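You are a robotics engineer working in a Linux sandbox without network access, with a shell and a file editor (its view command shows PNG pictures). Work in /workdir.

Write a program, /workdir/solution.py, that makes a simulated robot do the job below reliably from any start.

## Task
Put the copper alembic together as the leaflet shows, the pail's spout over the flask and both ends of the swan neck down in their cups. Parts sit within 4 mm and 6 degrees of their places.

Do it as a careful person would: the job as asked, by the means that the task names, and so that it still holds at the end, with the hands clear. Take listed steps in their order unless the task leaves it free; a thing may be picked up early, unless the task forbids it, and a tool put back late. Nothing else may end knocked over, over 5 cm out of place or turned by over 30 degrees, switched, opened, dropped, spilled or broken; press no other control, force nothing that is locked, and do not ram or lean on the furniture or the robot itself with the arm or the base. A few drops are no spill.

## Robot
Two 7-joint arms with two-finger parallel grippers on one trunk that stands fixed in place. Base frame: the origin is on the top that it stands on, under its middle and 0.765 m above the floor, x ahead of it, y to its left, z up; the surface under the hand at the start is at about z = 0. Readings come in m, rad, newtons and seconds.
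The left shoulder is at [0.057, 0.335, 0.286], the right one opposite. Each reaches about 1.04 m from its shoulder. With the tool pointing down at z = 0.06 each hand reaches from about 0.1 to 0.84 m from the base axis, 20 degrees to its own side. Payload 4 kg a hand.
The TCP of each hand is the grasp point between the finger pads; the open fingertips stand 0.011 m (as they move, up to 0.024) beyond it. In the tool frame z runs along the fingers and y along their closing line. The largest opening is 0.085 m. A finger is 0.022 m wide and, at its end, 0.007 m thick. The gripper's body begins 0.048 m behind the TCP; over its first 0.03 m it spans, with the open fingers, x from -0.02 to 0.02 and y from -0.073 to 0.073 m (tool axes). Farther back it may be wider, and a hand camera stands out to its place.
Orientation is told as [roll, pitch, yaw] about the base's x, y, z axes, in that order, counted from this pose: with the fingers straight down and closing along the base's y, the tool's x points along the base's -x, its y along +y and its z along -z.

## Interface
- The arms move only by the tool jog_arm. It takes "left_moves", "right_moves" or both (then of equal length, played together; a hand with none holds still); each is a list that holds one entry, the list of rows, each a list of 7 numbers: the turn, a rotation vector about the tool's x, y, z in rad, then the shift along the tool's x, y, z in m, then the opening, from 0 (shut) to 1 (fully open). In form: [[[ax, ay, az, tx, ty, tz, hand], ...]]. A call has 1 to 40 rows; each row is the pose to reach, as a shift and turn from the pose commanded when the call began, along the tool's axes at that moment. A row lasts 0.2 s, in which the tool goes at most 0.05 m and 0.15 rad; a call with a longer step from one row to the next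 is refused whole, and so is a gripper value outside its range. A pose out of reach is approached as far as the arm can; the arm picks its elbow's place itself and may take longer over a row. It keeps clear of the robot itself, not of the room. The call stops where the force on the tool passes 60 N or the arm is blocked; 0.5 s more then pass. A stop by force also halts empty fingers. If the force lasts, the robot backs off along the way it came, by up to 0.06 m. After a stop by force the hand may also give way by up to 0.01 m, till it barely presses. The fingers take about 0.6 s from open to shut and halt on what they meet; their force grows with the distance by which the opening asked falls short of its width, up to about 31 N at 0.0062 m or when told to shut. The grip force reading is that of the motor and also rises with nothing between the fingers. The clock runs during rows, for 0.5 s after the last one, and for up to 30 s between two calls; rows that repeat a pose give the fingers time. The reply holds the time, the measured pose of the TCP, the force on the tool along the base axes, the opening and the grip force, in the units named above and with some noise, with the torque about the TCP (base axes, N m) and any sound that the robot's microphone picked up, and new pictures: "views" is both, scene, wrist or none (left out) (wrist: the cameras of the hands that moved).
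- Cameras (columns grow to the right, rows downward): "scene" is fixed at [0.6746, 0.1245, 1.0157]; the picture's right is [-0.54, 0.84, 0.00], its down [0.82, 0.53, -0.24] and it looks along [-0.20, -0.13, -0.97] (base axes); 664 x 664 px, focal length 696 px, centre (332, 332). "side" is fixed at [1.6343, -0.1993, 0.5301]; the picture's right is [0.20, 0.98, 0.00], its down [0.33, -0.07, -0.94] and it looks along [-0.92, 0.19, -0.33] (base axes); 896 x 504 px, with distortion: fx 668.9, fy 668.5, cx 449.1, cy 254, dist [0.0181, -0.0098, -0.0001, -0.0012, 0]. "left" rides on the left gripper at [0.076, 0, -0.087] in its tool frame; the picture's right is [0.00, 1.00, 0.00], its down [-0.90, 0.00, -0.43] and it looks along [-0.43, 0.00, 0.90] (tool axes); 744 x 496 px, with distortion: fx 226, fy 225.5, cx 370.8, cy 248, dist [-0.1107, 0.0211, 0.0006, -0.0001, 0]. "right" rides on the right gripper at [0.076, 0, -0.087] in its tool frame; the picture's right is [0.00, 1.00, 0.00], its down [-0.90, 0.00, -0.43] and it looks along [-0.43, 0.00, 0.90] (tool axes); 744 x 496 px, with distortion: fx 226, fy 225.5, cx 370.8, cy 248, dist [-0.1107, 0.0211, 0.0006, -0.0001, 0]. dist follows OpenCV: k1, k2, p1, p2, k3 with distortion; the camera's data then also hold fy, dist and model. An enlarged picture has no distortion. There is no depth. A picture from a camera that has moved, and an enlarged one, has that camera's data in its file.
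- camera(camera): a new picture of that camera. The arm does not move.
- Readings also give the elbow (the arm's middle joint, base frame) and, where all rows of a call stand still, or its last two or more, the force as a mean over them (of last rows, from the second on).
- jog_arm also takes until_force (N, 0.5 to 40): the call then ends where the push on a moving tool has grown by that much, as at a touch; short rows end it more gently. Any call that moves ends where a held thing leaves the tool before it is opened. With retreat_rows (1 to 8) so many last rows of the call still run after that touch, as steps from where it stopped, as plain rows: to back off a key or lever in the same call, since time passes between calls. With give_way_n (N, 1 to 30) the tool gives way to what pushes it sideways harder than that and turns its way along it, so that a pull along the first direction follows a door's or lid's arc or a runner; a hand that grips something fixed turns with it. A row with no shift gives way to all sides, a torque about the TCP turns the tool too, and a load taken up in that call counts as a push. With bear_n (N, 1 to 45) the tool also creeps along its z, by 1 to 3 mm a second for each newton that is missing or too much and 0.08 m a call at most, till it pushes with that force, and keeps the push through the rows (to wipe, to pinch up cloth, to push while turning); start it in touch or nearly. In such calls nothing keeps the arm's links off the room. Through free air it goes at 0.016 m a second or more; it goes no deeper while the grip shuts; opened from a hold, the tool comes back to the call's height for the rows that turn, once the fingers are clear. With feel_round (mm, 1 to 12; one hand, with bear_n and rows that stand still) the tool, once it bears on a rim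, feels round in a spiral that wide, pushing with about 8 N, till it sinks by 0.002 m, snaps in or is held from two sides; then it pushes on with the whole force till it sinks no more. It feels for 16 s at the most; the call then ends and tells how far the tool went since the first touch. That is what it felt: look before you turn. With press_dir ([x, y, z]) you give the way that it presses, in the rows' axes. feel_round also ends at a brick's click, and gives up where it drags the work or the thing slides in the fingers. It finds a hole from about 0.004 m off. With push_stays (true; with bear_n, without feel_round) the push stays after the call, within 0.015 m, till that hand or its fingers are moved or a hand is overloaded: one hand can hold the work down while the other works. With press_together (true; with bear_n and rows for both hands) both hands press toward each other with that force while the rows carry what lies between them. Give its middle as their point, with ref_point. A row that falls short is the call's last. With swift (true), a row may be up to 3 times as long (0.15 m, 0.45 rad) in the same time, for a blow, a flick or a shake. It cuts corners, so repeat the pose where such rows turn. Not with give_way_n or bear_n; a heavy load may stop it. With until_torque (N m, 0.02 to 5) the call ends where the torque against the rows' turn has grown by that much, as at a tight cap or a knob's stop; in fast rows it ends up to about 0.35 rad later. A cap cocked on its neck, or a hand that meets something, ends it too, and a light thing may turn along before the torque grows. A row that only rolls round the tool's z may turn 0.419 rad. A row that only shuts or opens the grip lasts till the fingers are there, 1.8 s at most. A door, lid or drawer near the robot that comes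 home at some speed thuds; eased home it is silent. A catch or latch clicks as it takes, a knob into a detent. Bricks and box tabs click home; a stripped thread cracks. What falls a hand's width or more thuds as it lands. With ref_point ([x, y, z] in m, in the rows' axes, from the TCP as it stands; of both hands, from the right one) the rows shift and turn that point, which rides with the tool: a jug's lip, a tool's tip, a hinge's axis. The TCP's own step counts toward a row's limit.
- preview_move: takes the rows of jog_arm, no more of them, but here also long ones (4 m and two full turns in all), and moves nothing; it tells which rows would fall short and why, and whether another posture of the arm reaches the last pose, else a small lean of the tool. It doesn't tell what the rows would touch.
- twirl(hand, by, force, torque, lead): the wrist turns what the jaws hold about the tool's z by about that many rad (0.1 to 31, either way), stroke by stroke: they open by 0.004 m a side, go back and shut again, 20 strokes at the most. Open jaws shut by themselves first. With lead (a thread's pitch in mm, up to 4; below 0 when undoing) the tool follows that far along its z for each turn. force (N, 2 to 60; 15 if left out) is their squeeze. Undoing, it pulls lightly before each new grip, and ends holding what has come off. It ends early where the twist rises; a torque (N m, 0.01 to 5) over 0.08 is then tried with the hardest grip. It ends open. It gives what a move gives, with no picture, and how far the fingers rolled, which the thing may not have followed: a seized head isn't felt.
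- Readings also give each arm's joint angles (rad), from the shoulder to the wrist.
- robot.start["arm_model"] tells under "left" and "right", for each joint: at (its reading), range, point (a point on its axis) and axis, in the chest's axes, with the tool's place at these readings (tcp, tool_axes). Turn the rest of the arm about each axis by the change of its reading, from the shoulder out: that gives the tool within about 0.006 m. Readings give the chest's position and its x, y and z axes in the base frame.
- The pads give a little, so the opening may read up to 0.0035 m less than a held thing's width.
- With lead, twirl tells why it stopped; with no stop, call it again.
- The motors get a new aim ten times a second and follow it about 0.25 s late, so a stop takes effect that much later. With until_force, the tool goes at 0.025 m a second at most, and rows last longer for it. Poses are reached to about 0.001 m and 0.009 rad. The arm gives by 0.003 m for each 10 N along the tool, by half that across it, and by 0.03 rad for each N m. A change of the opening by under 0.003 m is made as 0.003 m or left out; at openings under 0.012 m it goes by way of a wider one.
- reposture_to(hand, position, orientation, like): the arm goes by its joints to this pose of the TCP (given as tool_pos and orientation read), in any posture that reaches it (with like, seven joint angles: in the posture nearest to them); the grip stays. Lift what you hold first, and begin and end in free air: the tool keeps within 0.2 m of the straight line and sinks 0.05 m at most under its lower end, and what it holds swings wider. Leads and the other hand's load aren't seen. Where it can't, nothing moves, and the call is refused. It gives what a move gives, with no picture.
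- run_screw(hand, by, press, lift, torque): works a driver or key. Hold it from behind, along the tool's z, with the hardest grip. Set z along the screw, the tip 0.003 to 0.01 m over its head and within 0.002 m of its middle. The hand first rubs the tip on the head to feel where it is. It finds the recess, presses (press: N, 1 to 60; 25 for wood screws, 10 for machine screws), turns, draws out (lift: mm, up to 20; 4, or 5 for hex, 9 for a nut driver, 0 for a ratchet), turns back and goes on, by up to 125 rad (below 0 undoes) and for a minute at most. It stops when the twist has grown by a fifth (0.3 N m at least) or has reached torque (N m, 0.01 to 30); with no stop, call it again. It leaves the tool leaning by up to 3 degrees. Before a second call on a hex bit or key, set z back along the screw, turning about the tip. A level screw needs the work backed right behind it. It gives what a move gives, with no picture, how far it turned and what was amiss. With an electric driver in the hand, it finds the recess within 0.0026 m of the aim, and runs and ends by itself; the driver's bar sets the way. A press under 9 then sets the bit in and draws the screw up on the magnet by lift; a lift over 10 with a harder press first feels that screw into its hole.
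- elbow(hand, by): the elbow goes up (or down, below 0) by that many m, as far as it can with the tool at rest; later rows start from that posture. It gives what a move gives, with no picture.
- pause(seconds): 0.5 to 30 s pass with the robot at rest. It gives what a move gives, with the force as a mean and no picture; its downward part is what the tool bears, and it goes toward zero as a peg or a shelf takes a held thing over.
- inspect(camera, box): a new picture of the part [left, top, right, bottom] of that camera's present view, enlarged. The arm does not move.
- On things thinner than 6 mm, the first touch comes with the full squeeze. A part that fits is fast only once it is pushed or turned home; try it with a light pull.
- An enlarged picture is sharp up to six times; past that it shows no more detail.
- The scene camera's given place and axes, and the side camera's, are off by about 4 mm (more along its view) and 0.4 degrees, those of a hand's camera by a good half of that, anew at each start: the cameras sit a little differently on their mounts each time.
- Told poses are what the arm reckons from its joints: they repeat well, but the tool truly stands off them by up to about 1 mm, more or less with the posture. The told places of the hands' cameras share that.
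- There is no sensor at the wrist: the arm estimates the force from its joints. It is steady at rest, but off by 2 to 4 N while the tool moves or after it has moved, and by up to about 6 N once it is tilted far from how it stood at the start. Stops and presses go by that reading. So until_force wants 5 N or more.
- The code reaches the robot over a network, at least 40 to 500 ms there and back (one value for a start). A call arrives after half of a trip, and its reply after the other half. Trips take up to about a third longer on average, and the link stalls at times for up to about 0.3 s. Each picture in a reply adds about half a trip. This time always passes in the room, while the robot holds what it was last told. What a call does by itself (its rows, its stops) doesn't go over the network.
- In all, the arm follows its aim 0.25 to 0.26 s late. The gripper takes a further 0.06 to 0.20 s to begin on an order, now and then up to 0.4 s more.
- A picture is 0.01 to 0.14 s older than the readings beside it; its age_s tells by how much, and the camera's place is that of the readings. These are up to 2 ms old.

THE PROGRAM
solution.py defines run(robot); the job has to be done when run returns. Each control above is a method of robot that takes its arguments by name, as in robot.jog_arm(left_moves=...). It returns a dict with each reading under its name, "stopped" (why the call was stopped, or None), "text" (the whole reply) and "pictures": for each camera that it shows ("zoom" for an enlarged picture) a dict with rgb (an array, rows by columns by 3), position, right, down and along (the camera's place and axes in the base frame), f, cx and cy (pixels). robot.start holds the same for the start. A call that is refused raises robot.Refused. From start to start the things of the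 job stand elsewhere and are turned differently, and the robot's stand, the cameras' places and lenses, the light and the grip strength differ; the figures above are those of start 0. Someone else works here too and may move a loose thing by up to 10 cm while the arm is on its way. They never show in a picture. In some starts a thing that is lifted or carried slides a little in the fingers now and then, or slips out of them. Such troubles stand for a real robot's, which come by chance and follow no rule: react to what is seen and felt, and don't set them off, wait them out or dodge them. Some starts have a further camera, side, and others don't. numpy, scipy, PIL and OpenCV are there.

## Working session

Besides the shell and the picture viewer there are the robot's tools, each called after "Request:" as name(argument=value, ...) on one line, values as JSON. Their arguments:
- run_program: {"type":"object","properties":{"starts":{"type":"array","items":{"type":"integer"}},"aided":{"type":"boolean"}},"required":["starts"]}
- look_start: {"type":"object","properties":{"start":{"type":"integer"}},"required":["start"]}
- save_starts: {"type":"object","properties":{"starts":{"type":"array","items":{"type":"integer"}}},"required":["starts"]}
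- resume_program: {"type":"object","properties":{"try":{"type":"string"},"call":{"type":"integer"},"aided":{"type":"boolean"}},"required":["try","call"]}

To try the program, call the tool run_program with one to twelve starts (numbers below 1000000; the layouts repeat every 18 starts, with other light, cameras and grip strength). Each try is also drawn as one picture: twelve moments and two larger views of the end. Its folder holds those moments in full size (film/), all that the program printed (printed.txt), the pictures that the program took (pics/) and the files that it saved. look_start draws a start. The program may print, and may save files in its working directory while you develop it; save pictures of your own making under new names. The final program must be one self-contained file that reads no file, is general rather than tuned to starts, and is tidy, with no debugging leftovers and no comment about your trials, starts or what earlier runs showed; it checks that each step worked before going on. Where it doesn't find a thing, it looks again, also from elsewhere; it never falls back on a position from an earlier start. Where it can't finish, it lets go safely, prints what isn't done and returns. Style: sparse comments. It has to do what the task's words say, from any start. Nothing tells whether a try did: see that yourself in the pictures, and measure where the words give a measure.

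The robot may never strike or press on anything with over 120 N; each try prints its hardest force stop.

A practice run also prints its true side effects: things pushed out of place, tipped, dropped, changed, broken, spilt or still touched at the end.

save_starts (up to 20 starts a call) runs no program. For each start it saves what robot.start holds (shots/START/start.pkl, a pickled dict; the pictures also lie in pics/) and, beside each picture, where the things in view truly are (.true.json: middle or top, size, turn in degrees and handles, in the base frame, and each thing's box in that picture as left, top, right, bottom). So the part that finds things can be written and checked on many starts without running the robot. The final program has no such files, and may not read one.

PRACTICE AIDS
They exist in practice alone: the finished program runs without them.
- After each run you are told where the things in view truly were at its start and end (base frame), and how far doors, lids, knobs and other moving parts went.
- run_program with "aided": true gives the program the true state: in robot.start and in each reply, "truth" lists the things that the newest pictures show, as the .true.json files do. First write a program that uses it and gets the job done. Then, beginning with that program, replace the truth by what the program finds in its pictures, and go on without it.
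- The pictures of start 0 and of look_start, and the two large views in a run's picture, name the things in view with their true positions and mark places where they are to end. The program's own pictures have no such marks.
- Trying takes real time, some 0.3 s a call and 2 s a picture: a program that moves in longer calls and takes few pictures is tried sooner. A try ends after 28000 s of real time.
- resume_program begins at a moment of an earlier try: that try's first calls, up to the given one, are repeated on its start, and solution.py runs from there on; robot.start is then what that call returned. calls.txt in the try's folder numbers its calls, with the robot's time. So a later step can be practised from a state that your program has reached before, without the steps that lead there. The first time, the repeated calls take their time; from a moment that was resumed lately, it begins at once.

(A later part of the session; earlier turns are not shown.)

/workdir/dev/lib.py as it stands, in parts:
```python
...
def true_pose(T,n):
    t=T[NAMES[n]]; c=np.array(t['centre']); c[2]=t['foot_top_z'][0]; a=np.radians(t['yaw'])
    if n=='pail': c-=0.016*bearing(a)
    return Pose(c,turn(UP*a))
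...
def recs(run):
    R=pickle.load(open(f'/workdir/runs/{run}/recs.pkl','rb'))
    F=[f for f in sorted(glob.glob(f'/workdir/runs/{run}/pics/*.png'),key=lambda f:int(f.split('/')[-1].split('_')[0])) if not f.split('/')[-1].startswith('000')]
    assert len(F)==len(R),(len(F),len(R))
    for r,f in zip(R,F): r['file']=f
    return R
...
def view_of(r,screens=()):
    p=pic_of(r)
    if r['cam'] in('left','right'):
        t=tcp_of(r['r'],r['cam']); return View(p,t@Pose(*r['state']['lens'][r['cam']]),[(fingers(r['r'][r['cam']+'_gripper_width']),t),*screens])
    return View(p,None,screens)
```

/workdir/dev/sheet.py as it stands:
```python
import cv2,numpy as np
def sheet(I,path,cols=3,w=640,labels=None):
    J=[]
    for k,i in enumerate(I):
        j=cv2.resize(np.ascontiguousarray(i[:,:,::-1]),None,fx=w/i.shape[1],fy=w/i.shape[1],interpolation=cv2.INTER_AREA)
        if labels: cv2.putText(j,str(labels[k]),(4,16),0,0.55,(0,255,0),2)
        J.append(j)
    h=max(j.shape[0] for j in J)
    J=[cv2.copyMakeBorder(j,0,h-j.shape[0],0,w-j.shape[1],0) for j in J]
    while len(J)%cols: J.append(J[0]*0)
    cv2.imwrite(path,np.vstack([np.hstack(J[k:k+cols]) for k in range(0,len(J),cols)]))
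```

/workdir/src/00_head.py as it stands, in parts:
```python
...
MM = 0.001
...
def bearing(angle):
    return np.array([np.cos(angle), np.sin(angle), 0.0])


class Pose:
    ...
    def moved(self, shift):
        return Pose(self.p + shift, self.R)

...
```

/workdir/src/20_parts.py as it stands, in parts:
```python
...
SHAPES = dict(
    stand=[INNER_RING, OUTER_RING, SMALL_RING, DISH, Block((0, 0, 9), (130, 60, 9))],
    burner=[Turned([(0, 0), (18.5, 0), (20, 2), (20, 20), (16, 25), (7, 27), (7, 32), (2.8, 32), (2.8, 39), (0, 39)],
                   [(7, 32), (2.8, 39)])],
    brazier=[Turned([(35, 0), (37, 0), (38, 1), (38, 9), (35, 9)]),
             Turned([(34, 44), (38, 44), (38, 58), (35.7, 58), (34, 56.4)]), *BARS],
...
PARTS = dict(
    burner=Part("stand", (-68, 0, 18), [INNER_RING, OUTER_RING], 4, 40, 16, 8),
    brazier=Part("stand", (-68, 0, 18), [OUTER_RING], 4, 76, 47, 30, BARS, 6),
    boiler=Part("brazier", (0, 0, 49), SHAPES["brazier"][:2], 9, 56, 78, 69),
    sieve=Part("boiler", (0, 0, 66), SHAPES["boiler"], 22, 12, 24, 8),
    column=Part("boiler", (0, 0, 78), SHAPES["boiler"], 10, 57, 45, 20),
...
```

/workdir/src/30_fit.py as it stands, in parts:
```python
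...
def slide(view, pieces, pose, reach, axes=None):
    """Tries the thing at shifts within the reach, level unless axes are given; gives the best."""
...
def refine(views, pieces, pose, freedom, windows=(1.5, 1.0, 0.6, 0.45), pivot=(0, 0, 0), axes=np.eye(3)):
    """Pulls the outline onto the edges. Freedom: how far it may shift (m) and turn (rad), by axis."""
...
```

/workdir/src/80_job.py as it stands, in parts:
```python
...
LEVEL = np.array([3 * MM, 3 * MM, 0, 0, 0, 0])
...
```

```bash
cd /workdir && cat src/80_job.py dev/tail.py dev/aid.py dev/f4.py dev/collect.py dev/g1.py
```

```text
# ---------------------------------------------------------------- the job

TILTS = np.radians([0, 10, 20, 30, 40, 50, -10, -20, -30])
HEADINGS = np.radians(range(0, 360, 15))
LEVEL = np.array([3 * MM, 3 * MM, 0, 0, 0, 0])


@dataclass
class Plan:
    arm: Arm
    held: Pose     # the part in the tool's frame
    spin: float    # how the part is turned on its seat
    rise: float    # how high over its grip the hand is clear of the part
    cost: float


def grasp(part, pose, R):
    """Where the TCP goes for the pads to take the standing part at its grip."""
    tips = max(part.grip - 7, part.floor + 8.5 * np.hypot(*R[:2, 2])) * MM
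    return Pose(pose.out((tips - 6 * MM * R[2, 2]) * UP) - R[:, 2] * (fingertip(part.width * MM) - 6 * MM), R)


def spun(pose, angle):
    return pose @ Pose(R=turn(angle * UP))


class Job:
    def __init__(self, robot):
        self.arms = [Arm(robot, side) for side in ("left", "right")]
        self.things, self.flowers = {}, None
        self.done = []

    def room(self, without=None):
        return Room({name: pose for name, pose in self.things.items() if name != without}, self.flowers)

    def screens(self, without=()):
        return [(SHAPES[name], pose) for name, pose in self.things.items() if name not in without]

    def travel(self, arm, goal, room, load=np.zeros((0, 3))):
        for other in self.arms:
            if other is not arm and max(apart(other.aim, other.rest)) > 0.03:
                self.follow(other, other.rest, self.room(), hand_points(other.width))
        self.follow(arm, goal, room, np.vstack([hand_points(max(arm.width, arm.opening)), load]))

    def follow(self, arm, goal, room, body):
        legs = [leg for leg in room.way(arm, goal, body) if max(apart(leg[0], leg[-1])) > 0.3 * MM]
        if not arm.jog([row for leg in legs for row in arm.paced(leg, 0.03)]):
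            raise Trouble(f"the {arm.side} arm was stopped on its way")
        arm.straighten()

    def seat(self, name):
        """Where the part belongs, given where the things under it were last seen."""
        part = PARTS[name]
        yaw = self.things["stand"].yaw
        seat = Pose(self.things[part.base].p, turn(yaw * UP)) @ Pose(np.array(part.seat) * MM)
        if name == "neck":
            first, second = self.things["helmet"].p, self.things["coil"].p
            seat = Pose([*(first + second)[:2] / 2, seat.p[2]], turn(np.arctan2(*(second - first)[1::-1]) * UP))
        return seat

    def plan(self, name):
        """The arm and the grip that leave most room, both where the part stands and where it goes."""
        part, pose, seat, room = PARTS[name], self.things[name], self.seat(name), self.room(name)
        upright = Pose(pose.p, turn(pose.yaw * UP))
        taking, leaving = (hand_points(min(part.width * MM + play, OPEN)) for play in (12 * MM, 7 * MM))
        rise = max(skin(name, 3 * MM)[:, 2].max() - (part.grip - 40) * MM, 0.06)

        def cost(arm, tool, body, rise):
            return room.strain(arm, tool, body) if arm.posture(tool.moved(rise * UP)) else np.inf

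        picks = []
        for arm in self.arms:
            for heading in (pose.yaw + np.array([0, np.pi]) if name == "neck" else HEADINGS):
                for tilt in TILTS:
                    tool = grasp(part, upright, attitude(heading, tilt))
                    picks.append((cost(arm, tool, taking, rise + 0.01) + tilt ** 2 - 0.3 * min(tilt, 0)
                                  - 0.5 * arm.sign * pose.p[1], arm, tool))
        best = Plan(None, None, 0, rise, np.inf)
        for first, arm, tool in sorted(picks, key=lambda pick: pick[0]):
            held = tool.inv() @ upright
            for spin in np.linspace(0, 2 * np.pi, part.ways, False) if first < best.cost else ():
                total = first + 0.05 * abs(wrap(seat.yaw + spin - pose.yaw))
                if total < best.cost:
                    total += cost(arm, spun(seat, spin) @ held.inv(), leaving, part.depth * MM + 0.06)
                if total < best.cost:
                    best = Plan(arm, held, spin, rise, total)
        if best.arm is None:
            raise Trouble(f"there is no room to handle the {name}")
        return best

    def locate(self, name, view, reach):
        """Measures a standing part near the place where it is thought to be."""
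        part, pose = PARTS[name], self.things[name]
        pieces = SHAPES[name] + (SHAPES["rack"] if name == "neck" else [])
        pose = slide(view, pieces, pose, reach)
        return refine([view], pieces, pose, LEVEL + [0, 0, 0, 0, 0, 0.05 * bool(part.mark)])

    def around(self, name, pose, margin):
        points = pose.out(skin(name, 8 * MM))
        return (points[:, None] + margin * np.vstack([np.eye(3)[:2], -np.eye(3)[:2]])).reshape(-1, 3)

    def take(self, name):
        part, plan = PARTS[name], self.plan(name)
        arm = plan.arm

        def tool():
            return self.things[name] @ plan.held.inv()

        arm.opening = OPEN
        self.travel(arm, tool().moved(plan.rise * UP), self.room())
        for reach in (15 * MM, 6 * MM):
            view = arm.view(self.around(name, self.things[name], reach), self.screens([name, "rack"]))
            fit = self.locate(name, view, reach)
            if fit.match < 0.4:
                raise Trouble(f"the {name} is not where it was")
            self.things[name] = fit.pose
            if reach > 10 * MM:
                arm.opening = min((part.width + 12) * MM, OPEN)
                arm.go(tool().moved(plan.rise * UP))
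                if not arm.go(tool(), step=0.012, until_force=9):
                    arm.go(arm.aim.moved(plan.rise * UP))
                    raise Trouble(f"the hand met something by the {name}")
        if abs(arm.pose.into(tool().p)[1]) > 1.2 * MM:
            arm.go(tool())
        arm.grip(0)
        plan.held = arm.pose.inv() @ self.things.pop(name)
        plan.held.p[1] -= plan.held.out(part.grip * MM * UP)[1]
        self.check_grip(name, plan)
        return plan

    def check_grip(self, name, plan):
        if abs(plan.arm.width - PARTS[name].width * MM) > 5 * MM:
            raise Trouble(f"the {name} is not in the hand")

    def in_hand(self, name, plan, view):
        """Measures how the part sits in the fingers now."""
        tool, pivot = plan.arm.pose, PARTS[name].grip * MM * UP
        freedom = [2 * MM, 0.3 * MM, 1 * MM, 0.005, 0.02, 0.005]
        fit = refine([view], SHAPES[name], tool @ plan.held, freedom, pivot=pivot, axes=tool.R)
        plan.held = tool.inv() @ fit.pose
        return fit

    def sockets(self, name):
        bases = {PARTS[name].base: PARTS[name].socket}
        return {**bases, "helmet": SHAPES["helmet"]} if name == "neck" else bases

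    def lookout(self, name, plan, over, room, load):
        """A pose beside the seat from which the camera sees the socket past the part."""
        arm, body = plan.arm, np.vstack([hand_points(plan.arm.width), load])
        options = []
        for angle in np.radians(range(0, 360, 30)):
            for aside, higher in ((0.035, 0.0), (0.06, 0.0), (0.09, 0.0), (0.06, 0.04), (0.09, 0.04)):
                tool = over.moved(aside * bearing(angle) + higher * UP)
                if room.lift(tool.out(body), 0.014) > 0 or not room.passes(arm, tool, body, 0.02):
                    continue
                merit = 1.0
                for base, pieces in self.sockets(name).items():
                    view = View(arm.whole, tool @ arm.lens, [(fingers(arm.width), tool), (SHAPES[name], tool @ plan.held)])
                    points, _, seen = outline(view, pieces, self.things[base], 5 * MM)
                    if seen:
                        merit = min(merit, seen * unit(view.camera.p - self.things[base].out(points.mean(0)))[2])
                    else:
                        merit = 0
                options.append((merit - aside - higher - 0.3 * np.linalg.norm(tool.p - arm.aim.p), tool))
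        return max(options, key=lambda option: option[0])[1] if options else over

    def put(self, name, plan):
        part, arm, room = PARTS[name], plan.arm, self.room()
        load = plan.held.out(skin(name, 6 * MM))

        def tool(above):
            return (spun(self.seat(name), plan.spin) @ plan.held.inv()).moved(above * MM * UP)

        self.travel(arm, self.lookout(name, plan, tool(part.depth + 24), room, load), room, load)
        self.check_grip(name, plan)
        sockets = self.sockets(name)
        points = [self.things[base].out(piece.skin(8 * MM)) for base in sockets for piece in sockets[base]]
        view = arm.view(np.vstack(points + [arm.pose.out(load)]))
        self.in_hand(name, plan, view)
        view.screens.append((SHAPES[name], arm.pose @ plan.held))
        for base, pieces in sockets.items():
            self.measure_socket(base, pieces, view)
        self.travel(arm, tool(part.depth + 24), room, load)
        arm.go(tool(part.depth + 6))
        self.check_grip(name, plan)
        self.in_hand(name, plan, arm.view(arm.pose.out(load)))
        arm.go(tool(part.depth + 3))
        arm.go(tool(-1.5), step=0.005, until_force=10)
        short = arm.pose.p[2] - tool(0).p[2]
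        if short > 2.2 * MM:
            arm.go(tool(part.depth + 24))
            raise Trouble(f"the {name} does not go in")
        self.things[name] = spun(self.seat(name), plan.spin)
        arm.grip(arm.width + 7 * MM)
        arm.go(arm.aim.moved(plan.rise * UP))
        arm.grip(OPEN)

    def measure_socket(self, base, pieces, view):
        pose = slide(view, pieces, self.things[base], 5 * MM)
        fit = refine([view], pieces, pose, LEVEL)
        if fit.match > 0.4:
            self.things[base] = fit.pose
        return fit

    def check_seated(self, name, arm):
        view = arm.view(self.around(name, self.things[name], 5 * MM), self.screens([name]))
        pose = slide(view, SHAPES[name], self.things[name], 4 * MM)
        fit = refine([view], SHAPES[name], pose, [3 * MM] * 3 + [0.03] * 3)
        return fit

    def assemble(self):
        for arm in self.arms:
            arm.unwind()
            arm.calibrate()
        self.survey()
        for name in PARTS:
            plan = self.take(name)
            self.put(name, plan)
            self.check_seated(name, plan.arm)
            self.done.append(name)
        for arm in self.arms:
            self.travel(arm, arm.rest, self.room())


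def run(robot):
    Job(robot).assemble()


# ================= development only
import pickle, time as _time, traceback
np.set_printoptions(precision=1,suppress=True,linewidth=250)
NAMES=dict(burner='spirit burner',brazier='iron brazier ring',boiler='copper boiler',sieve='brass sieve',column='lavender column',helmet='onion helmet',flask='blue glass flask',pail='cooling pail',coil='cooling coil',neck='swan neck',stand='alembic stand',leaflet='alembic leaflet')
LOG=open('log.txt','w'); TRUTH={}; RECS=[]; TAG=['']; NOW=[0.0]; CALLS=[0]; LAST={}
def log(*a): print(f'[{CALLS[0]} {NOW[0]:.0f}s]',*a,file=LOG,flush=True)
def true_pose(n):
    if NAMES.get(n) not in TRUTH: return None
    t=TRUTH[NAMES[n]]; c=np.array(t['centre']); c[2]=t['foot_top_z'][0]; a=np.radians(t['yaw'])
    if n=='pail': c-=0.016*bearing(a)
    return Pose(c,turn(UP*a))
class Spy:
    def __init__(s,robot): s.robot=robot; s.start=robot.start; s.Refused=robot.Refused; s.note(robot.start,'start',{})
    def note(s,r,name,kw):
        NOW[0]=r.get('time',NOW[0])
        if 'left_tool_pos' in r: LAST.update({k:v for k,v in r.items() if k not in('pictures','truth','arm_model')})
        for t in r.get('truth') or []:
            if t['name'] not in NAMES.values() and not t['name'].startswith('flower'): continue
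            o=TRUTH.get(t['name'])
            if o and (np.abs(np.subtract(o['centre'],t['centre'])).max()>0.0025 or abs(o['tilt']-t['tilt'])>1) and NAMES.get(TAG[0].split(' ')[-1])!=t['name']: log('   MOVED',t['name'],o['centre'],o['yaw'],'->',t['centre'],t['yaw'],t['tilt'])
            TRUTH[t['name']]=t
        if r.get('stopped') or 'reach' in r['text'] or 'sound' in r['text'] or 'thud' in r['text']: log('   !!',name,r.get('stopped'),[l[:160] for l in r['text'].split('\n') if not l.startswith(('time','left_','right_','chest','stopped','left joints','right joints'))],'at',r.get('left_tool_pos') if 'left_moves' in kw else r.get('right_tool_pos'),'rows',len((kw.get('left_moves') or kw.get('right_moves') or [[]])[0]))
        if name!='start':
            for c,p in (r.get('pictures') or {}).items():
                q=dict(p); q['rgb']=None; q['kind']=c
                RECS.append(dict(cam=kw.get('camera'),tag=TAG[0],call=CALLS[0],pic=q,r=dict(LAST),truth=dict(TRUTH),state=STATE()))
    def __getattr__(s,name):
        def call(**kw):
            CALLS[0]+=1
            t=_time.time()
            try: r=getattr(s.robot,name)(**kw); SPENT[name]=SPENT.get(name,0)+_time.time()-t
            except s.Refused as e: log('   REFUSED',name,str(e)[:200]); raise
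            s.note(r,name,kw); return r
        return call
JOB=[None]; SPENT={}
def STATE():
    j=JOB[0]
    return j and dict(things={n:(p.p,p.R) for n,p in j.things.items()},lens={a.side:(a.lens.p,a.lens.R) for a in j.arms},flowers=j.flowers)
def hook(cls,name,after,tag=None):
    f=getattr(cls,name,None)
    if f is None: return
    def g(self,*a,**k):
        if tag: old=TAG[0]; TAG[0]=tag(self,*a)
        t=_time.process_time(); before=after(self,None,a,None) if getattr(after,'pre',0) else None
        try: r=f(self,*a,**k)
        finally:
            if tag: TAG[0]=old
        after(self,r,a,before if getattr(after,'pre',0) else _time.process_time()-t); return r
    setattr(cls,name,g)
def vs(n,pose):
    t=true_pose(n)
    return '' if t is None else f'vs truth {(pose.p-t.p)*1e3} yaw {np.degrees(wrap(pose.yaw-t.yaw)):.0f}'
def fs(f): return f'm{f.match:.2f} s{f.seen:.2f}'
def d_plan(j,p,a,t):
    tool=j.things[a[0]]@p.held.inv(); put=spun(j.seat(a[0]),p.spin)@p.held.inv()
    log('PLAN',a[0],p.arm.side,np.round(tool.p*1e3),'head %.0f->%.0f tilt %.0f cost %.2f cpu %.1f'%(np.degrees(tool.yaw),np.degrees(put.yaw),np.degrees(np.arcsin(tool.R[2,0])),p.cost,t))
def d_hand(j,f,a,b):
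    if f is None: return a[1].held
    g=PARTS[a[0]].grip*MM*UP; h=a[1].held
    log('  hand',fs(f),'shift',(h.out(g)-b.out(g))*1e3,'turn',np.degrees(turn_of(h.R@b.R.T)),'w %.1f'%(a[1].arm.width*1e3))
d_hand.pre=1
def d_sock(j,f,a,b):
    if f is None: return j.things[a[0]]
    log('  socket',a[0],fs(f),'shift',(f.pose.p-b.p)*1e3,vs(a[0],f.pose))
d_sock.pre=1
def d_seat(j,f,a,t): log('  seated',a[0],fs(f),'off',(f.pose.p-j.things[a[0]].p)*1e3,'lean %.1f'%np.degrees(f.pose.lean),vs(a[0],f.pose),TRUTH.get(NAMES[a[0]],{}).get('foot_top_z'))
def d_str(arm,r,a,b):
    if b is None: return arm.joints.copy()
    if np.abs(b-arm.joints).max()>0.05: log('  straighten',arm.side,np.round(b,2).tolist(),'->',np.round(arm.joints,2).tolist())
d_str.pre=1
hook(Job,'plan',d_plan)
hook(Job,'locate',lambda j,f,a,t:log('  locate',a[0],fs(f),vs(a[0],f.pose)))
hook(Job,'in_hand',d_hand); hook(Job,'measure_socket',d_sock)
hook(Job,'check_seated',d_seat,lambda j,n,*a:'seated '+n)
hook(Job,'take',lambda *a:None,lambda j,n,*a:'take '+n); hook(Job,'put',lambda *a:None,lambda j,n,*a:'put '+n)
hook(Arm,'calibrate',lambda arm,f,a,t:log('calib',arm.side,fs(f),f.pose.p*1e3,turn_of(f.pose.R)*1e3),lambda arm:'calib')
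hook(Arm,'straighten',d_str)
_go=Arm.go
def go(arm,*goals,**k):
    r=_go(arm,*goals,**k)
    if 'until_force' in k: log('  guarded',r,'err',(arm.pose.p-goals[-1].p)*1e3,'F',arm.force)
    return r
Arm.go=go
_run=run
def run(robot):
    init=Job.__init__
    def new(self,r): init(self,r); JOB[0]=self
    Job.__init__=new; t=_time.time()
    try: _run(Spy(robot))
    except Exception: log(traceback.format_exc()[-500:]); print('EXC',traceback.format_exc()[-200:])
    log('END real %.0f'%(_time.time()-t),JOB[0].done,{k:round(v) for k,v in SPENT.items()},'cpu %.0f'%_time.process_time())
    pickle.dump(RECS,open('recs.pkl','wb'))
def survey(self):
    arm=self.arms[0]; robot=arm.robot; TAG[0]='survey'
    self.things={}
    scene=View(robot.start['pictures']['scene'])
    for c in ((0.37,0.27,0),(0.72,-0.08,0)):
        u=scene.project(np.array(c)); robot.inspect(camera='scene',box=[int(x) for x in np.clip([u-170,u+170],0,664).ravel()])
    robot.camera(camera='scene')
    for p,h,c in (((0.33,0.3,0.36),-0.3,(0.37,0.27,0)),((0.46,0.1,0.36),-0.5,(0.5,0.05,0)),((0.6,0.04,0.34),-0.55,(0.72,-0.08,0))):
        arm.go(Pose(p,attitude(h,0.15))); arm.straighten()
        robot.camera(camera='left')
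        arm.view(np.array(c)+0.23*np.array([bearing(a) for a in HEADINGS]))
    for n in NAMES: self.things[n]=true_pose(n)
    self.things['rack']=self.things['neck']
    self.flowers=np.array(TRUTH['flower bunch']['centre'][:2])
Job.survey=survey

def assemble(self):
    for arm in self.arms:
        arm.unwind(); arm.calibrate()
    self.survey()
    for name in PARTS:
        if PARTS[name].base not in self.done+['stand'] or name=='neck' and 'helmet' not in self.done: continue
        for attempt in range(3):
            try:
                plan=self.take(name); self.put(name,plan); self.check_seated(name,plan.arm); self.done.append(name); break
            except Trouble as e:
                log('TROUBLE',e); TAG[0]='trouble '+name
                arm=max(self.arms,key=lambda a:apart(a.aim,a.rest)[0]); arm.robot.pause(seconds=1.5)
                log('   width',arm.width); arm.robot.camera(camera=arm.side)
                if 'no room' in str(e) or arm.opening==0 and abs(arm.width-PARTS[name].width*MM)<5*MM and 'stopped' not in str(e): break
                arm.grip(OPEN); arm.go(arm.aim.moved(0.06*UP)); arm.robot.camera(camera=arm.side); arm.robot.camera(camera='scene')
                log('   now',TRUTH[NAMES[name]])
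                for n in PARTS:
                    if n not in self.done: self.things[n]=true_pose(n)
                if TRUTH[NAMES[name]]['tilt']>8: break
    for arm in self.arms: self.travel(arm,arm.rest,self.room())
Job.assemble=assemble
from f1 import *
def floor(things,p):
    return 8*MM*any(np.all(np.abs(things[t].into(p)[:2])<[0.12,0.15]) for t in('tray','second_tray') if t in things)
def leads(things,name,rel):
    part=PARTS.get(name)
    if name=='neck': st=[Pose(12*MM*UP).spun(a) for a in np.radians(range(0,360,3))]
    elif part: st=[Pose(),Pose(8*MM*UP)]
    else: st=[Pose().spun(a) for a in np.radians(range(0,360,2))]
    L=[]
    for score,pose in rel.candidates(body_of(name),st,50):
        if len(st)==2: pose.p[2]=floor(things,pose.p)
        L.append(Lead(name,pose,score,rel.views))
    return sorted([l for l in L if l.views],key=lambda l:-l.score*l.tint**0.5)
def search(things,names,rel,T):
    L={n:leads(things,n,rel) for n in names}; out={}
    while L:
        room=Room(things,None)
        for v in rel.views: v.screens=v.screens[:1]+[(SHAPES[n],p) for n,p in things.items()]
        C=[l for n in L for l in [l for l in L[n] if room.taken(l.points)<0.15][:3]]
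        best=max(C,key=lambda l:l.merit); n=best.name; things[n]=best.pose; del L[n]
        oth=max([l.merit for l in C if l.name==n and np.linalg.norm(l.pose.p-best.pose.p)>0.03]+[0])
        e=np.linalg.norm(best.pose.p-true_pose(T,n).p)*1e3 if NAMES.get(n) in T else 0
        y=np.degrees(wrap(best.pose.yaw-true_pose(T,n).yaw)) if n in('neck','stand','leaflet') and NAMES[n] in T else 0
        out[n]=f'{n[:3]} {best.merit*100:.0f}/{oth*100:.0f}'+(f' E{e:.0f}' if e>3 else '')+(f' Y{y:.0f}' if abs(y)>1.5 else '')
    return [out[n] for n in names]
if __name__=='__main__':
  for run in RUNS[int(sys.argv[1]):int(sys.argv[2])]:
    zooms,wide,T,R=data(run); t=time.time(); things={}
    coarse=Relief(zooms+wide[1:],(0.1,-0.45),(1.02,0.6),5*MM); fine=Relief(zooms,(0.15,-0.42),(1.02,0.6),2*MM)
    out=search(things,list(TINTS)[:4],coarse,T); t1=time.time()-t; out+=search(things,list(PARTS),fine,T)
    print(run[-2:],'|'.join(out),'%.0f %.0fs'%(t1,time.time()-t),flush=True)

def look(self, spot, radius=0.23, height=0.42, swing=0.0):
    room = self.room()
    for back in np.arange(0, 0.5, 0.04):
        for arm in sorted(self.arms, key=lambda arm: apart(arm.aim, arm.rest)[0] < 0.03):
            heading = np.arctan2(*(spot - arm.shoulder)[1::-1]) + swing
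            R = attitude(heading, 0.18 + np.arctan2(back, height))
            tool = Pose(spot - back * bearing(heading) + height * UP - R @ arm.lens.p, R)
            if room.passes(arm, tool, hand_points(OPEN), 0.05):
                self.travel(arm, tool, room)
                log('look',arm.side,spot,back)
                arm.robot.camera(camera=arm.side)
                return arm.view(spot + radius * np.array([bearing(a) for a in HEADINGS]))
def assemble(self):
    for arm in self.arms:
        arm.unwind(); arm.calibrate()
    TAG[0]='flowers'
    l,r=self.arms; robot=l.robot
    robot.camera(camera='scene')
    r.go(Pose((0.34,-0.25,0.42),attitude(0,0.55))); robot.camera(camera='right'); r.go(r.rest)
    l.go(Pose((0.42,0.04,0.42),attitude(-1.0,0.85))); l.straighten(); robot.camera(camera='left')
    self.flowers=np.array(TRUTH['flower bunch']['centre'][:2])
    TAG[0]='survey'
    for spot in ((0.34,0.31,0),(0.44,0.16,0),(0.56,0.06,0),(0.68,-0.02,0),(0.77,-0.14,0)):
        look(self,np.array(spot))
Job.assemble=assemble
from lib import *
for k in (0,1,2,3,5,6):
    R=recs(f'010_start{k}'); out=[]
    for n in ('brazier','pail','coil'):
        rs=[r for r in R if r['tag']=='take '+n]
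        if not rs: continue
        r=rs[0]; v=view_of(r); tp=true_pose(r['truth'],n); part=PARTS[n]
        f=refine([v],body_of(n),slide(v,body_of(n),tp.spun(2),8*MM),LEVEL)
        p=swivel([v],part.mark,SHAPES[n],f.pose,np.radians(np.arange(0,360/part.ways,4)))
        f2=refine([v],SHAPES[n],p,LEVEL+[0,0,0,0,0,0.05])
        e=lambda p: np.degrees(wrap((p.yaw-tp.yaw)*part.ways)/part.ways)
        out.append(f'{n} {e(p):.0f}->{e(f2.pose):.1f} m{f.match:.2f}->{f2.match:.2f} seen {outline(v,part.mark,tp,2*MM,SHAPES[n])[0].shape[0]}')
    print(k,' | '.join(out))
R=recs('010_start2'); n='pail'; pivot=PARTS[n].grip*MM*UP
r0=[r for r in R if r['call']==165][0]; held=Pose(*r0['state']['things'][n]); held=tcp_of(r0['r'],'left').inv()@held
for c in (168,171):
    r=[r for r in R if r['call']==c][0]; v=view_of(r); tool=tcp_of(r['r'],'left'); p0=tool@held
    for t in (-9,-6,-3,0,3,6,9):
        Rr=turn(tool.R[:,1]*np.radians(t))@p0.R; p=Pose(p0.out(pivot)-Rr@pivot,Rr)
        p=slide(v,SHAPES[n],p,10*MM,tool.R.T[[0,2]])
        f=refine([v],SHAPES[n],p,[2*MM,0.3*MM,2*MM,0.005,0.04,0.005],pivot=pivot,axes=tool.R)
        print(c,t,'m%.2f a%.2f'%(f.match,f.agreement),(f.pose.out(pivot)-p0.out(pivot))@tool.R*1e3,np.degrees(turn_of(f.pose.R@p0.R.T)@tool.R))
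```

View /workdir/start0/pics/000_scene.png

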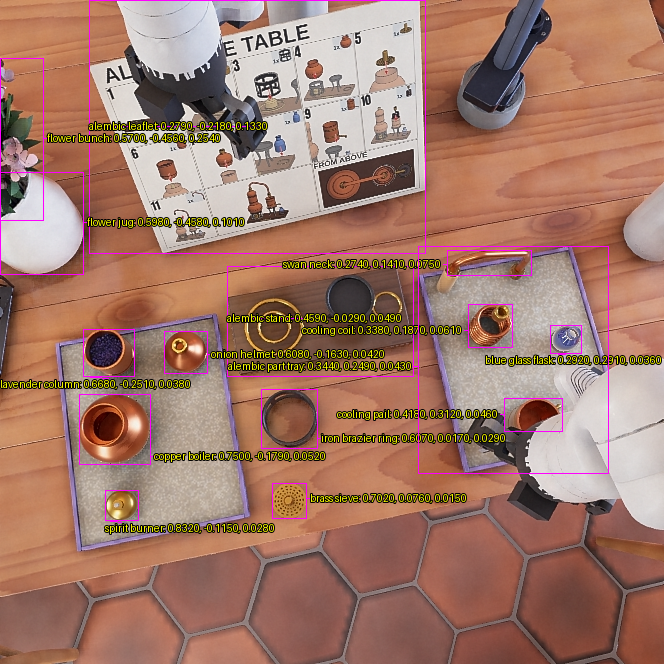

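```bash
cd /workdir && cat dev/lib.py dev/f1.py dev/t4.py dev/t5.py; ls runs; ls runs/010_start0 | head -20; cat runs/010_start0/log.txt | cut -c1-200 | head -90
```

```text
import sys,glob,pickle,json; sys.path.insert(0,'/workdir/dev')
exec(''.join(open(f).read() for f in sorted(glob.glob('/workdir/src/*.py'))))
from sheet import sheet
np.set_printoptions(precision=2,suppress=True,linewidth=200)
NAMES=dict(burner='spirit burner',brazier='iron brazier ring',boiler='copper boiler',sieve='brass sieve',column='lavender column',helmet='onion helmet',flask='blue glass flask',pail='cooling pail',coil='cooling coil',neck='swan neck',stand='alembic stand',leaflet='alembic leaflet')
def true_pose(T,n):
    t=T[NAMES[n]]; c=np.array(t['centre']); c[2]=t['foot_top_z'][0]; a=np.radians(t['yaw'])
    if n=='pail': c-=0.016*bearing(a)
    return Pose(c,turn(UP*a))
def tcp_of(r,h): return Pose(r[h+'_tool_pos'],Rotation.from_euler('xyz',r[h+'_orientation']).as_matrix()@np.diag([-1.,1,-1]))
def draw(view,pieces,pose,im=None,k=1,col=(0,255,0),sp=1.5):
    if im is None: im=cv2.resize(view.rgb,None,fx=k,fy=k,interpolation=cv2.INTER_CUBIC)
    P,N,_=outline(view,pieces,pose,sp*MM)
    for u in (view.project(pose.out(P))+0.5)*k-0.5: cv2.circle(im,tuple(np.round(u*8).astype(int)),6,col,-1,cv2.LINE_AA,3)
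    return im
def crop(view,pieces,pose,im,k=1,m=15):
    P,N,_=outline(view,pieces,pose,2*MM); U=view.project(pose.out(P))*k
    if not len(U): return im
    c=(U.min(0)+U.max(0))/2; h=(U.max(0)-U.min(0)).max()/2+m
    return cv2.getRectSubPix(im,(int(2*h),int(2*h)),tuple(c.astype(float)))
def recs(run):
    R=pickle.load(open(f'/workdir/runs/{run}/recs.pkl','rb'))
    F=[f for f in sorted(glob.glob(f'/workdir/runs/{run}/pics/*.png'),key=lambda f:int(f.split('/')[-1].split('_')[0])) if not f.split('/')[-1].startswith('000')]
    assert len(F)==len(R),(len(F),len(R))
    for r,f in zip(R,F): r['file']=f
    return R
def pic_of(r):
    p=dict(r['pic']); p['rgb']=cv2.imread(r['file'])[:,:,::-1].copy(); return p
def view_of(r,screens=()):
    p=pic_of(r)
    if r['cam'] in('left','right'):
        t=tcp_of(r['r'],r['cam']); return View(p,t@Pose(*r['state']['lens'][r['cam']]),[(fingers(r['r'][r['cam']+'_gripper_width']),t),*screens])
    return View(p,None,screens)
from lib import *
import time
RUNS=[f'011_start{k}' for k in (18,21,22,23,24,25)]+[f'012_start{k}' for k in (19,20,*range(26,36))]
def data(run):
    R=recs(run); T=R[-1]['truth']
    zooms=[view_of(r) for r in R if r['tag']=='survey' and r['pic']['kind']=='zoom']
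    wide=[view_of(r) for r in R if r['tag']=='flowers']
    return zooms,wide,T,R
if __name__=='__main__':
  for run in RUNS[int(sys.argv[1]):int(sys.argv[2])]:
    zooms,wide,T,R=data(run); t=time.time()
    rel=Relief(zooms,(0.15,-0.42),(1.02,0.6),2*MM); out=[]
    for n in list(PARTS)+['stand']:
        tp=true_pose(T,n)
        if n=='stand': pieces=[INNER_RING,OUTER_RING]; st=[Pose()]; tp=Pose(tp.out([-0.068,0,0])+[0.068,0,0])
        elif n=='neck': pieces=SHAPES[n]; st=[Pose(0.012*UP,turn(a*UP)) for a in np.radians(range(0,360,3))]
        else: pieces=[p for p in SHAPES[n] if isinstance(p,Turned)]; st=[Pose(),Pose(0.008*UP)]
        if n=='coil': pieces=SHAPES[n][:2]
        C=rel.candidates(pieces,st,30)
        hit=[i for i,(s,p) in enumerate(C) if np.linalg.norm((p.p-tp.p)[:2])<7*MM]
        TP=[true_pose(T,m).p for m in PARTS if m!='neck']+[true_pose(T,'stand').out([x,0,0]) for x in (-0.068,0.044,0.102)]
        if n!='stand': C=[c for i,c in enumerate(C) if i in hit or min(np.linalg.norm((c[1].p-q)[:2]) for q in TP)>0.035]
        hit=[i for i,(s,p) in enumerate(C) if np.linalg.norm((p.p-tp.p)[:2])<7*MM]
        other=max([s for i,(s,p) in enumerate(C) if i not in hit]+[0])
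        out.append(f'{n[:4]} '+(f'#{hit[0]} {C[hit[0]][0]:.2f}/{other:.2f}' if hit else 'MISS'))
    print(run[-2:],' | '.join(out),'%.0fs'%(time.time()-t))
from lib import *
import time
for k in range(18):
    class Rb: start=pickle.load(open(f'/workdir/shots/{k}/start.pkl','rb'))
    T={}
    for f in glob.glob(f'/workdir/shots/{k}/pics/*.true.json'): T.update({t['name']:t for t in json.load(open(f))['things']})
    j=Job(Rb); j.things={n:true_pose(T,n) for n in NAMES if NAMES[n] in T}
    if len(j.things)<12 or 'flower bunch' not in T: print(k,'missing',set(NAMES)-set(j.things)); continue
    j.things['rack']=j.things['neck']; j.flowers=np.array(T['flower bunch']['centre'][:2]); out=[]; t=time.time()
    for n in PARTS:
        try:
            p=j.plan(n); tool=j.things[n]@p.held.inv(); out.append(f"{n[:3]} {p.arm.side[0]}{np.degrees(np.arcsin(tool.R[2,0])):.0f} {p.cost:.1f}")
        except Trouble as e: out.append(n+' NONE')
        j.things[n]=j.seat(n)
    print(k,' | '.join(out),'%.0f'%(time.time()-t))
from lib import *
def load(k):
    class Rb: start=pickle.load(open(f'/workdir/shots/{k}/start.pkl','rb'))
    T={}
    for f in glob.glob(f'/workdir/shots/{k}/pics/*.true.json'): T.update({t['name']:t for t in json.load(open(f))['things']})
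    j=Job(Rb); j.things={n:true_pose(T,n) for n in NAMES if NAMES[n] in T}
    j.things['rack']=j.things['neck']; j.flowers=np.array(T['flower bunch']['centre'][:2]); return j
if __name__=='__main__':
  for k in (1,4,14):
    j=load(k); print(k,{n:np.round(p.p[:2]*1e3).tolist() for n,p in j.things.items() if n in('burner','brazier','boiler','sieve','column','helmet')})
    part=PARTS['burner']; room=j.room('burner'); body=hand_points(0.052); res=[]
    for arm in j.arms:
        for h in HEADINGS:
            for t in np.radians(range(0,56,5)):
                tool=grasp(part,j.things['burner'],attitude(h,t))
                if arm.posture(tool) is None: continue
                c=room.clearance(tool.out(body)); r=c/(4*MM+0.1*np.linalg.norm(body,axis=1)); i=r.argmin()
                res.append((round(r[i],2),arm.side,round(np.degrees(h)),round(np.degrees(t)),np.round(body[i]*1e3).tolist(),arm.posture(tool.moved(0.1*UP)) is not None))
    for r in sorted(res,key=lambda r:-r[0])[:6]: print('   ',r)
002_start0
003_start0
004_start12
005_start12
006_start12
007_start9
008_start9
009_start9
010_start0
010_start1
010_start2
010_start3
010_start5
010_start6
011_start18
011_start19
011_start20
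011_start21
011_start22
011_start23
011_start24
011_start25
011_start26
012_start19
012_start20
012_start26
012_start27
012_start28
012_start29
012_start30
012_start31
012_start32
012_start33
012_start34
012_start35
calls.txt
film
film.png
log.txt
pics
printed.txt
recs.pkl
solution.py
[5 19s]   straighten left [-2.44, 0.29, -2.66, 1.87, 0.13, 1.54, -0.25] -> [0.08, -0.27, -0.01, 1.88, 0.0, 1.53, -0.1]
[6 19s] calib left m1.00 s1.00 [ 0.2 -0.8  1.4] [-0.1 -0.5  0.5]
[11 31s]   straighten right [-0.68, -0.32, -0.49, 1.87, -0.15, 1.56, 0.22] -> [0.09, -0.27, -0.0, 1.88, -0.0, 1.54, -0.09]
[12 31s] calib right m0.99 s1.00 [-2.5 -2.4 -1. ] [ 2.7 -0.3 -1.7]
[24 40s] PLAN burner right [ 826. -116.   40.] head 15->60 tilt 20 cost 0.99 cpu 0.1
[27 53s]   locate burner m0.88 s1.00 vs truth [-0.8  0.6 -0. ] yaw 0
[29 58s]   guarded True err [ 0.1 -2.  -0.7] F [0.4 0.8 0.6]
[30 58s]   locate burner m0.92 s1.00 vs truth [-0.7  0.5  0. ] yaw -0
[34 70s]   straighten right [-0.08, 0.62, -0.5, 2.07, 0.24, 0.26, 0.51] -> [0.28, 0.55, -0.01, 2.08, -0.73, 0.34, 1.43]
[35 70s]   hand m0.85 s1.00 shift [ 0.4  0.  -0.4] turn [0. 0. 0.] w 39.6
[35 70s]   socket stand m0.79 s1.00 shift [-0.3 -0.4  0. ] vs truth [-0.3 -0.4  0. ] yaw 0
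[38 73s]   hand m0.95 s1.00 shift [ 0.1 -0.  -0.1] turn [ 0. -0.  0.] w 39.6
[40 76s]   guarded True err [-0.4  0.3  2.1] F [-1.2  1.2  4.6]
[44 80s]   seated burner m0.96 s1.00 off [-0.6  0.6  0.6] lean 0.1 vs truth [-0.6  0.2  0.6] yaw 1 [0.018, 0.057]
[44 80s] PLAN brazier left [607.  17.  55.] head -30->-33 tilt 0 cost 0.04 cpu 0.2
[46 89s]   straighten right [0.79, -0.34, 0.46, 1.9, 0.14, 1.55, -0.36] -> [0.1, -0.28, 0.0, 1.88, 0.0, 1.53, -0.09]
[48 95s]   locate brazier m0.71 s1.00 vs truth [ 0.4  0.5 -0. ] yaw 0
[50 99s]   guarded True err [-1.2 -1.4  0.4] F [-0.5 -0.1  0.7]
[51 99s]   locate brazier m0.68 s1.00 vs truth [ 0.2  0.4 -0. ] yaw 0
[55 106s]   hand m0.77 s1.00 shift [-0.6  0.  -0.1] turn [-0.1 -0.  -0.1] w 76.0
[55 106s]   socket stand m0.61 s1.00 shift [0.8 0.3 0. ] vs truth [ 0.6 -0.1  0. ] yaw 0
[58 110s]   hand m0.79 s1.00 shift [-0. -0.  0.] turn [-0.  -0.   0.1] w 76.0
[60 112s]   guarded True err [-1.  -1.   1.4] F [0.6 0.8 1.6]
[64 117s]   seated brazier m0.73 s1.00 off [-1.1 -1.  -0.1] lean 0.1 vs truth [ 0.7 -0.1 -0.1] yaw -0 [0.018, 0.076]
[64 117s] PLAN boiler right [ 748. -180.   99.] head 15->15 tilt 10 cost -0.01 cpu 0.1
[67 130s]   locate boiler m0.78 s1.00 vs truth [0.5 0.5 0. ] yaw -0
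[69 134s]   guarded True err [-0.5 -0.3 -2.1] F [0.1 0.6 0.5]
[70 134s]   locate boiler m0.72 s0.95 vs truth [0.2 0.4 0. ] yaw -0
[73 141s]   hand m0.90 s0.94 shift [ 0.2 -0.  -0.2] turn [0.1 0.  0. ] w 56.4
[73 141s]   socket brazier m0.61 s1.00 shift [-1.2 -0.4  0. ] vs truth [0.6 0.6 0. ] yaw 0
[76 144s]   hand m0.95 s0.93 shift [ 0.1  0.  -0.1] turn [0.  0.1 0. ] w 56.4
[78 147s]   guarded True err [0.2 0.1 1.6] F [0.8 0.8 4.9]
[82 152s]   seated boiler m0.92 s1.00 off [0.1 0.6 0.2] lean 0.2 vs truth [-0.3  1.2  0.2] yaw 0 [0.067, 0.155]
[82 152s] PLAN sieve left [702.  76.  42.] head -15->-22 tilt 0 cost 1.01 cpu 1.4
[85 165s]   locate sieve m0.90 s1.00 vs truth [ 0.1  0.8 -0. ] yaw 0
[87 170s]   guarded True err [-0.8 -1.6  0.4] F [-0.2  0.5  3. ]
[88 170s]   locate sieve m0.80 s0.86 vs truth [0.5 0.7 0. ] yaw 0
[92 177s]   hand m0.76 s0.84 shift [ 0.2  0.1 -0.6] turn [-0.   0.1  0. ] w 12.0
[92 177s]   socket boiler m0.89 s1.00 shift [0.7 0.  0. ] vs truth [0.4 0.6 0. ] yaw 0
[95 180s]   hand m0.88 s0.84 shift [ 0.1  0.  -0.3] turn [ 0.   0.1 -0. ] w 12.0
[97 183s]   guarded True err [-1.4 -1.   2.3] F [-0.9 -0.5  4. ]
[101 188s]   seated sieve m0.96 s0.77 off [-1.8 -0.9  0.4] lean 0.2 vs truth [ 0.6 -0.3  0.4] yaw -0 [0.133, 0.162]
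[101 188s] PLAN column right [ 669. -249.   66.] head 75->75 tilt -10 cost 0.07 cpu 0.1
[104 200s]   locate column m0.88 s1.00 vs truth [0.  0.7 0. ] yaw -0
[106 205s]   guarded True err [-1.  -0.6 -1.5] F [-0.8  1.2  0.1]
[107 205s]   locate column m0.87 s1.00 vs truth [0.2 0.6 0. ] yaw -0
[110 211s]   hand m0.78 s0.96 shift [ 0.  -0.1 -0.3] turn [-0.1  0.2  0. ] w 56.0
[110 211s]   socket boiler m0.62 s1.00 shift [-0.9  0.1 -0. ] vs truth [-0.6  0.7  0. ] yaw 0
[113 214s]   hand m0.91 s0.96 shift [ 0.1  0.  -0.1] turn [-0. -0.  0.] w 56.0
[115 217s]   guarded True err [ 0.7 -0.5  1.7] F [-1.  -1.   5.2]
[119 222s]   seated column m0.89 s1.00 off [ 0.1 -0.4  0.3] lean 0.2 vs truth [-0.5  0.4  0.3] yaw 1 [0.145, 0.205]
[119 222s] PLAN helmet right [ 608. -163.   87.] head 30->30 tilt 0 cost -0.04 cpu 0.2
[121 226s]   locate helmet m0.80 s1.00 vs truth [-0.3  0.1 -0. ] yaw 0
[123 230s]   guarded True err [-0.5 -0.3 -1.1] F [-1.2  1.6  0.6]
[124 230s]   locate helmet m0.75 s0.91 vs truth [-0.3  0.2 -0. ] yaw 0
[127 237s]   hand m0.72 s0.88 shift [ 0.  -0.1  0.1] turn [ 0.1 -0.1 -0. ] w 19.2
[127 237s]   socket column m0.82 s1.00 shift [ 0.7 -0.8 -0. ] vs truth [ 0.1 -0.   0. ] yaw 1
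[130 239s]   hand m0.73 s0.90 shift [ 0.  0. -0.] turn [0. 0. 0.] w 19.2
[132 242s]   guarded True err [ 0.4 -0.4  1.4] F [-0.5  0.1  3.9]
[136 248s]   seated helmet m0.87 s1.00 off [ 0.3 -0.1  0.1] lean 0.2 vs truth [0.5 0.9 0.1] yaw -0 [0.195, 0.263]
[136 248s] PLAN flask left [294. 293.  45.] head -135->-45 tilt 10 cost 0.26 cpu 0.4
[139 262s]   straighten left [0.57, 0.3, 0.71, 2.35, -0.44, 0.75, 2.84] -> [-0.04, 0.26, -0.03, 2.33, -0.18, 0.69, 2.52]
[140 262s]   locate flask m0.92 s1.00 vs truth [ 0.5 -0.4  0. ] yaw -0
[142 267s]   guarded True err [-0.7  0.1 -0.3] F [0.3 0.9 0.7]
[143 267s]   locate flask m0.83 s1.00 vs truth [ 0.3 -0.1  0. ] yaw -0
[146 274s]   hand m0.75 s0.96 shift [ 0.3  0.  -0.2] turn [-0.   0.3 -0. ] w 34.8
[146 274s]   socket stand m0.88 s1.00 shift [ 0.6  0.2 -0. ] vs truth [1.1 0.  0. ] yaw 0
[149 278s]   hand m0.52 s0.96 shift [ 0.2  0.  -0.2] turn [-0.  0. -0.] w 34.8
[151 281s]    !! jog_arm stopped in row 4 (left hand): the force on the tool changed by as much as was asked; the commanded pose now lies on the row's line, as far along as the tool got [] at [0.3872,
[151 281s]   guarded False err [0.1 0.5 2. ] F [0.  1.1 4.5]
[155 286s]   seated flask m0.90 s0.85 off [0.2 0.5 0.5] lean 0.1 vs truth [ 0.5 -0.1  0.5] yaw -0 [0.018, 0.074]
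[155 286s] PLAN pail left [432. 304.  82.] head 0->-18 tilt 0 cost -0.11 cpu 0.2
[157 292s]   straighten left [0.41, 0.39, 0.45, 2.01, -0.23, 0.78, 0.18] -> [0.07, 0.38, 0.0, 2.0, 0.0, 0.77, -0.07]
[158 292s]   locate pail m0.84 s1.00 vs truth [0.3 0.7 0. ] yaw -0
[160 296s]   guarded True err [-0.1 -0.1  0.3] F [-0.3  1.1  1.7]
[161 296s]   locate pail m0.88 s1.00 vs truth [-0.   0.3  0. ] yaw -0
[164 303s]   hand m0.83 s0.96 shift [-0.   0.  -0.2] turn [0.1 0.2 0. ] w 57.6
[164 303s]   socket stand m0.86 s1.00 shift [-0.5 -0.3 -0. ] vs truth [ 0.6 -0.3  0. ] yaw 0
[167 305s]   hand m0.90 s0.95 shift [ 0.1  0.  -0.1] turn [-0.  0.  0.] w 57.6
[169 308s]   guarded True err [-0.8 -0.1  2. ] F [-0.4 -0.2  4.1]
[173 313s]   seated pail m0.83 s0.96 off [ 0.4 -0.3  0.4] lean 0.5 vs truth [ 1.4 -0.4  0.4] yaw -0 [0.092, 0.167]
[173 313s] PLAN coil left [338. 187. 122.] head -45->-22 tilt 0 cost -0.05 cpu 0.2
[175 316s]   locate coil m0.75 s1.00 vs truth [ 0.3 -0.4  0. ] yaw -0
[177 321s]   guarded True err [-0.4  0.   0.2] F [0.  0.8 2.4]
[178 321s]   locate coil m0.71 s0.99 vs truth [-0.1 -0.1  0. ] yaw 1
[181 327s]   hand m0.80 s0.96 shift [ 0.3 -0.  -0.3] turn [ 0.1  0.1 -0. ] w 20.0
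[181 327s]   socket pail m1.00 s1.00 shift [-0.3 -0.2  0. ] vs truth [ 0.7 -0.3  0. ] yaw 0
[184 330s]   hand m0.84 s0.96 shift [-0.  0.  0.] turn [ 0.1  0.  -0. ] w 20.0
[186 336s]   guarded True err [-0.6 -0.2  0.5] F [0.7 0.6 0.5]
[190 341s]   seated coil m0.63 s0.67 off [ 0.2 -1.1 -0.8] lean 0.3 vs truth [ 1.  -0.9  0.2] yaw 1 [0.094, 0.199]
```

```bash
cd /workdir && cat > dev/g2.py <<'EOF'
from lib import *
from collections import defaultdict
D=defaultdict(list); rng=np.random.default_rng(0)
for k in (0,1,2,3,5,6):
    R=recs(f'010_start{k}')
    for n in PARTS:
        things=lambda r,*w:[(SHAPES[m],Pose(*p)) for m,p in r['state']['things'].items() if m not in w]
        rs=[r for r in R if r['tag']=='take '+n]
        for i,r in enumerate(rs[-2:]):
            v=view_of(r,things(r,n,'rack')); tp=true_pose(r['truth'],n); pieces=SHAPES[n]+(SHAPES['rack'] if n=='neck' else [])
            if n=='neck': tp=Pose(*r['state']['things'][n])
            f=refine([v],pieces,slide(v,pieces,tp,6*MM),LEVEL); D['hover' if i==0 else 'grasp',n,1].append(f.match+f.agreement)
            for a in rng.uniform(0,6.28,2):
                p=tp.moved(0.025*bearing(a)); f=refine([v],pieces,slide(v,pieces,p,6*MM),LEVEL); D['hover' if i==0 else 'grasp',n,0].append(f.match+f.agreement)
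        rs=[r for r in R if r['tag']=='seated '+n]
        for r in rs:
            v=view_of(r,things(r,n)); tp=Pose(*r['state']['things'][n])
            f=refine([v],SHAPES[n],slide(v,SHAPES[n],tp,4*MM),[3*MM]*3+[0.03]*3); D['seat',n,1].append(f.match+f.agreement)
            r0=[r for r in R if r['tag']=='put '+n][0]; v=view_of(r0,things(r0,n))
            f=refine([v],SHAPES[n],slide(v,SHAPES[n],tp,4*MM),[3*MM]*3+[0.03]*3); D['seat',n,0].append(f.match+f.agreement)
            for b,pieces in ({PARTS[n].base:PARTS[n].socket,**({'helmet':SHAPES['helmet']} if n=='neck' else {})}).items():
                tp=Pose(*r['state']['things'][b]); v=view_of(r0); 
                f=refine([v],pieces,slide(v,pieces,tp,4*MM),LEVEL); D['sock',n,1].append(f.match+f.agreement)
                f=refine([v],pieces,slide(v,pieces,tp.moved(0.02*bearing(rng.uniform(0,6.28))),4*MM),LEVEL); D['sock',n,0].append(f.match+f.agreement)
for kind in ('hover','grasp','seat','sock'):
    print(kind,' | '.join(f'{n[:4]} {min(D[kind,n,1]):.2f}/{max(D[kind,n,0]):.2f}' for n in PARTS))
EOF
export OMP_NUM_THREADS=1 OPENBLAS_NUM_THREADS=1; time python dev/g2.py
```

```text
hover burn 1.31/0.46 | braz 0.80/0.34 | boil 1.10/0.38 | siev 1.37/0.41 | colu 1.14/0.41 | helm 1.14/0.51 | flas 1.20/0.40 | pail 1.21/0.27 | coil 1.01/0.33 | neck 1.01/0.73
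grasp burn 1.09/0.58 | braz 0.84/0.35 | boil 0.84/0.38 | siev 1.16/0.41 | colu 1.03/0.54 | helm 1.11/0.44 | flas 1.06/0.41 | pail 0.79/0.35 | coil 0.99/0.45 | neck 0.91/0.58
seat burn 1.36/0.92 | braz 0.96/0.56 | boil 1.44/0.38 | siev 1.38/0.60 | colu 1.35/0.46 | helm 1.26/0.50 | flas 1.30/0.85 | pail 1.31/0.39 | coil 1.02/0.46 | neck 1.11/0.52
sock burn 1.09/0.30 | braz 1.07/0.41 | boil 0.89/0.46 | siev 1.25/0.31 | colu 0.98/0.38 | helm 1.29/0.34 | flas 0.78/0.26 | pail 1.22/0.27 | coil 1.65/0.39 | neck 0.99/0.62
real	0m42.863s
user	0m42.100s
sys	0m1.852s
```

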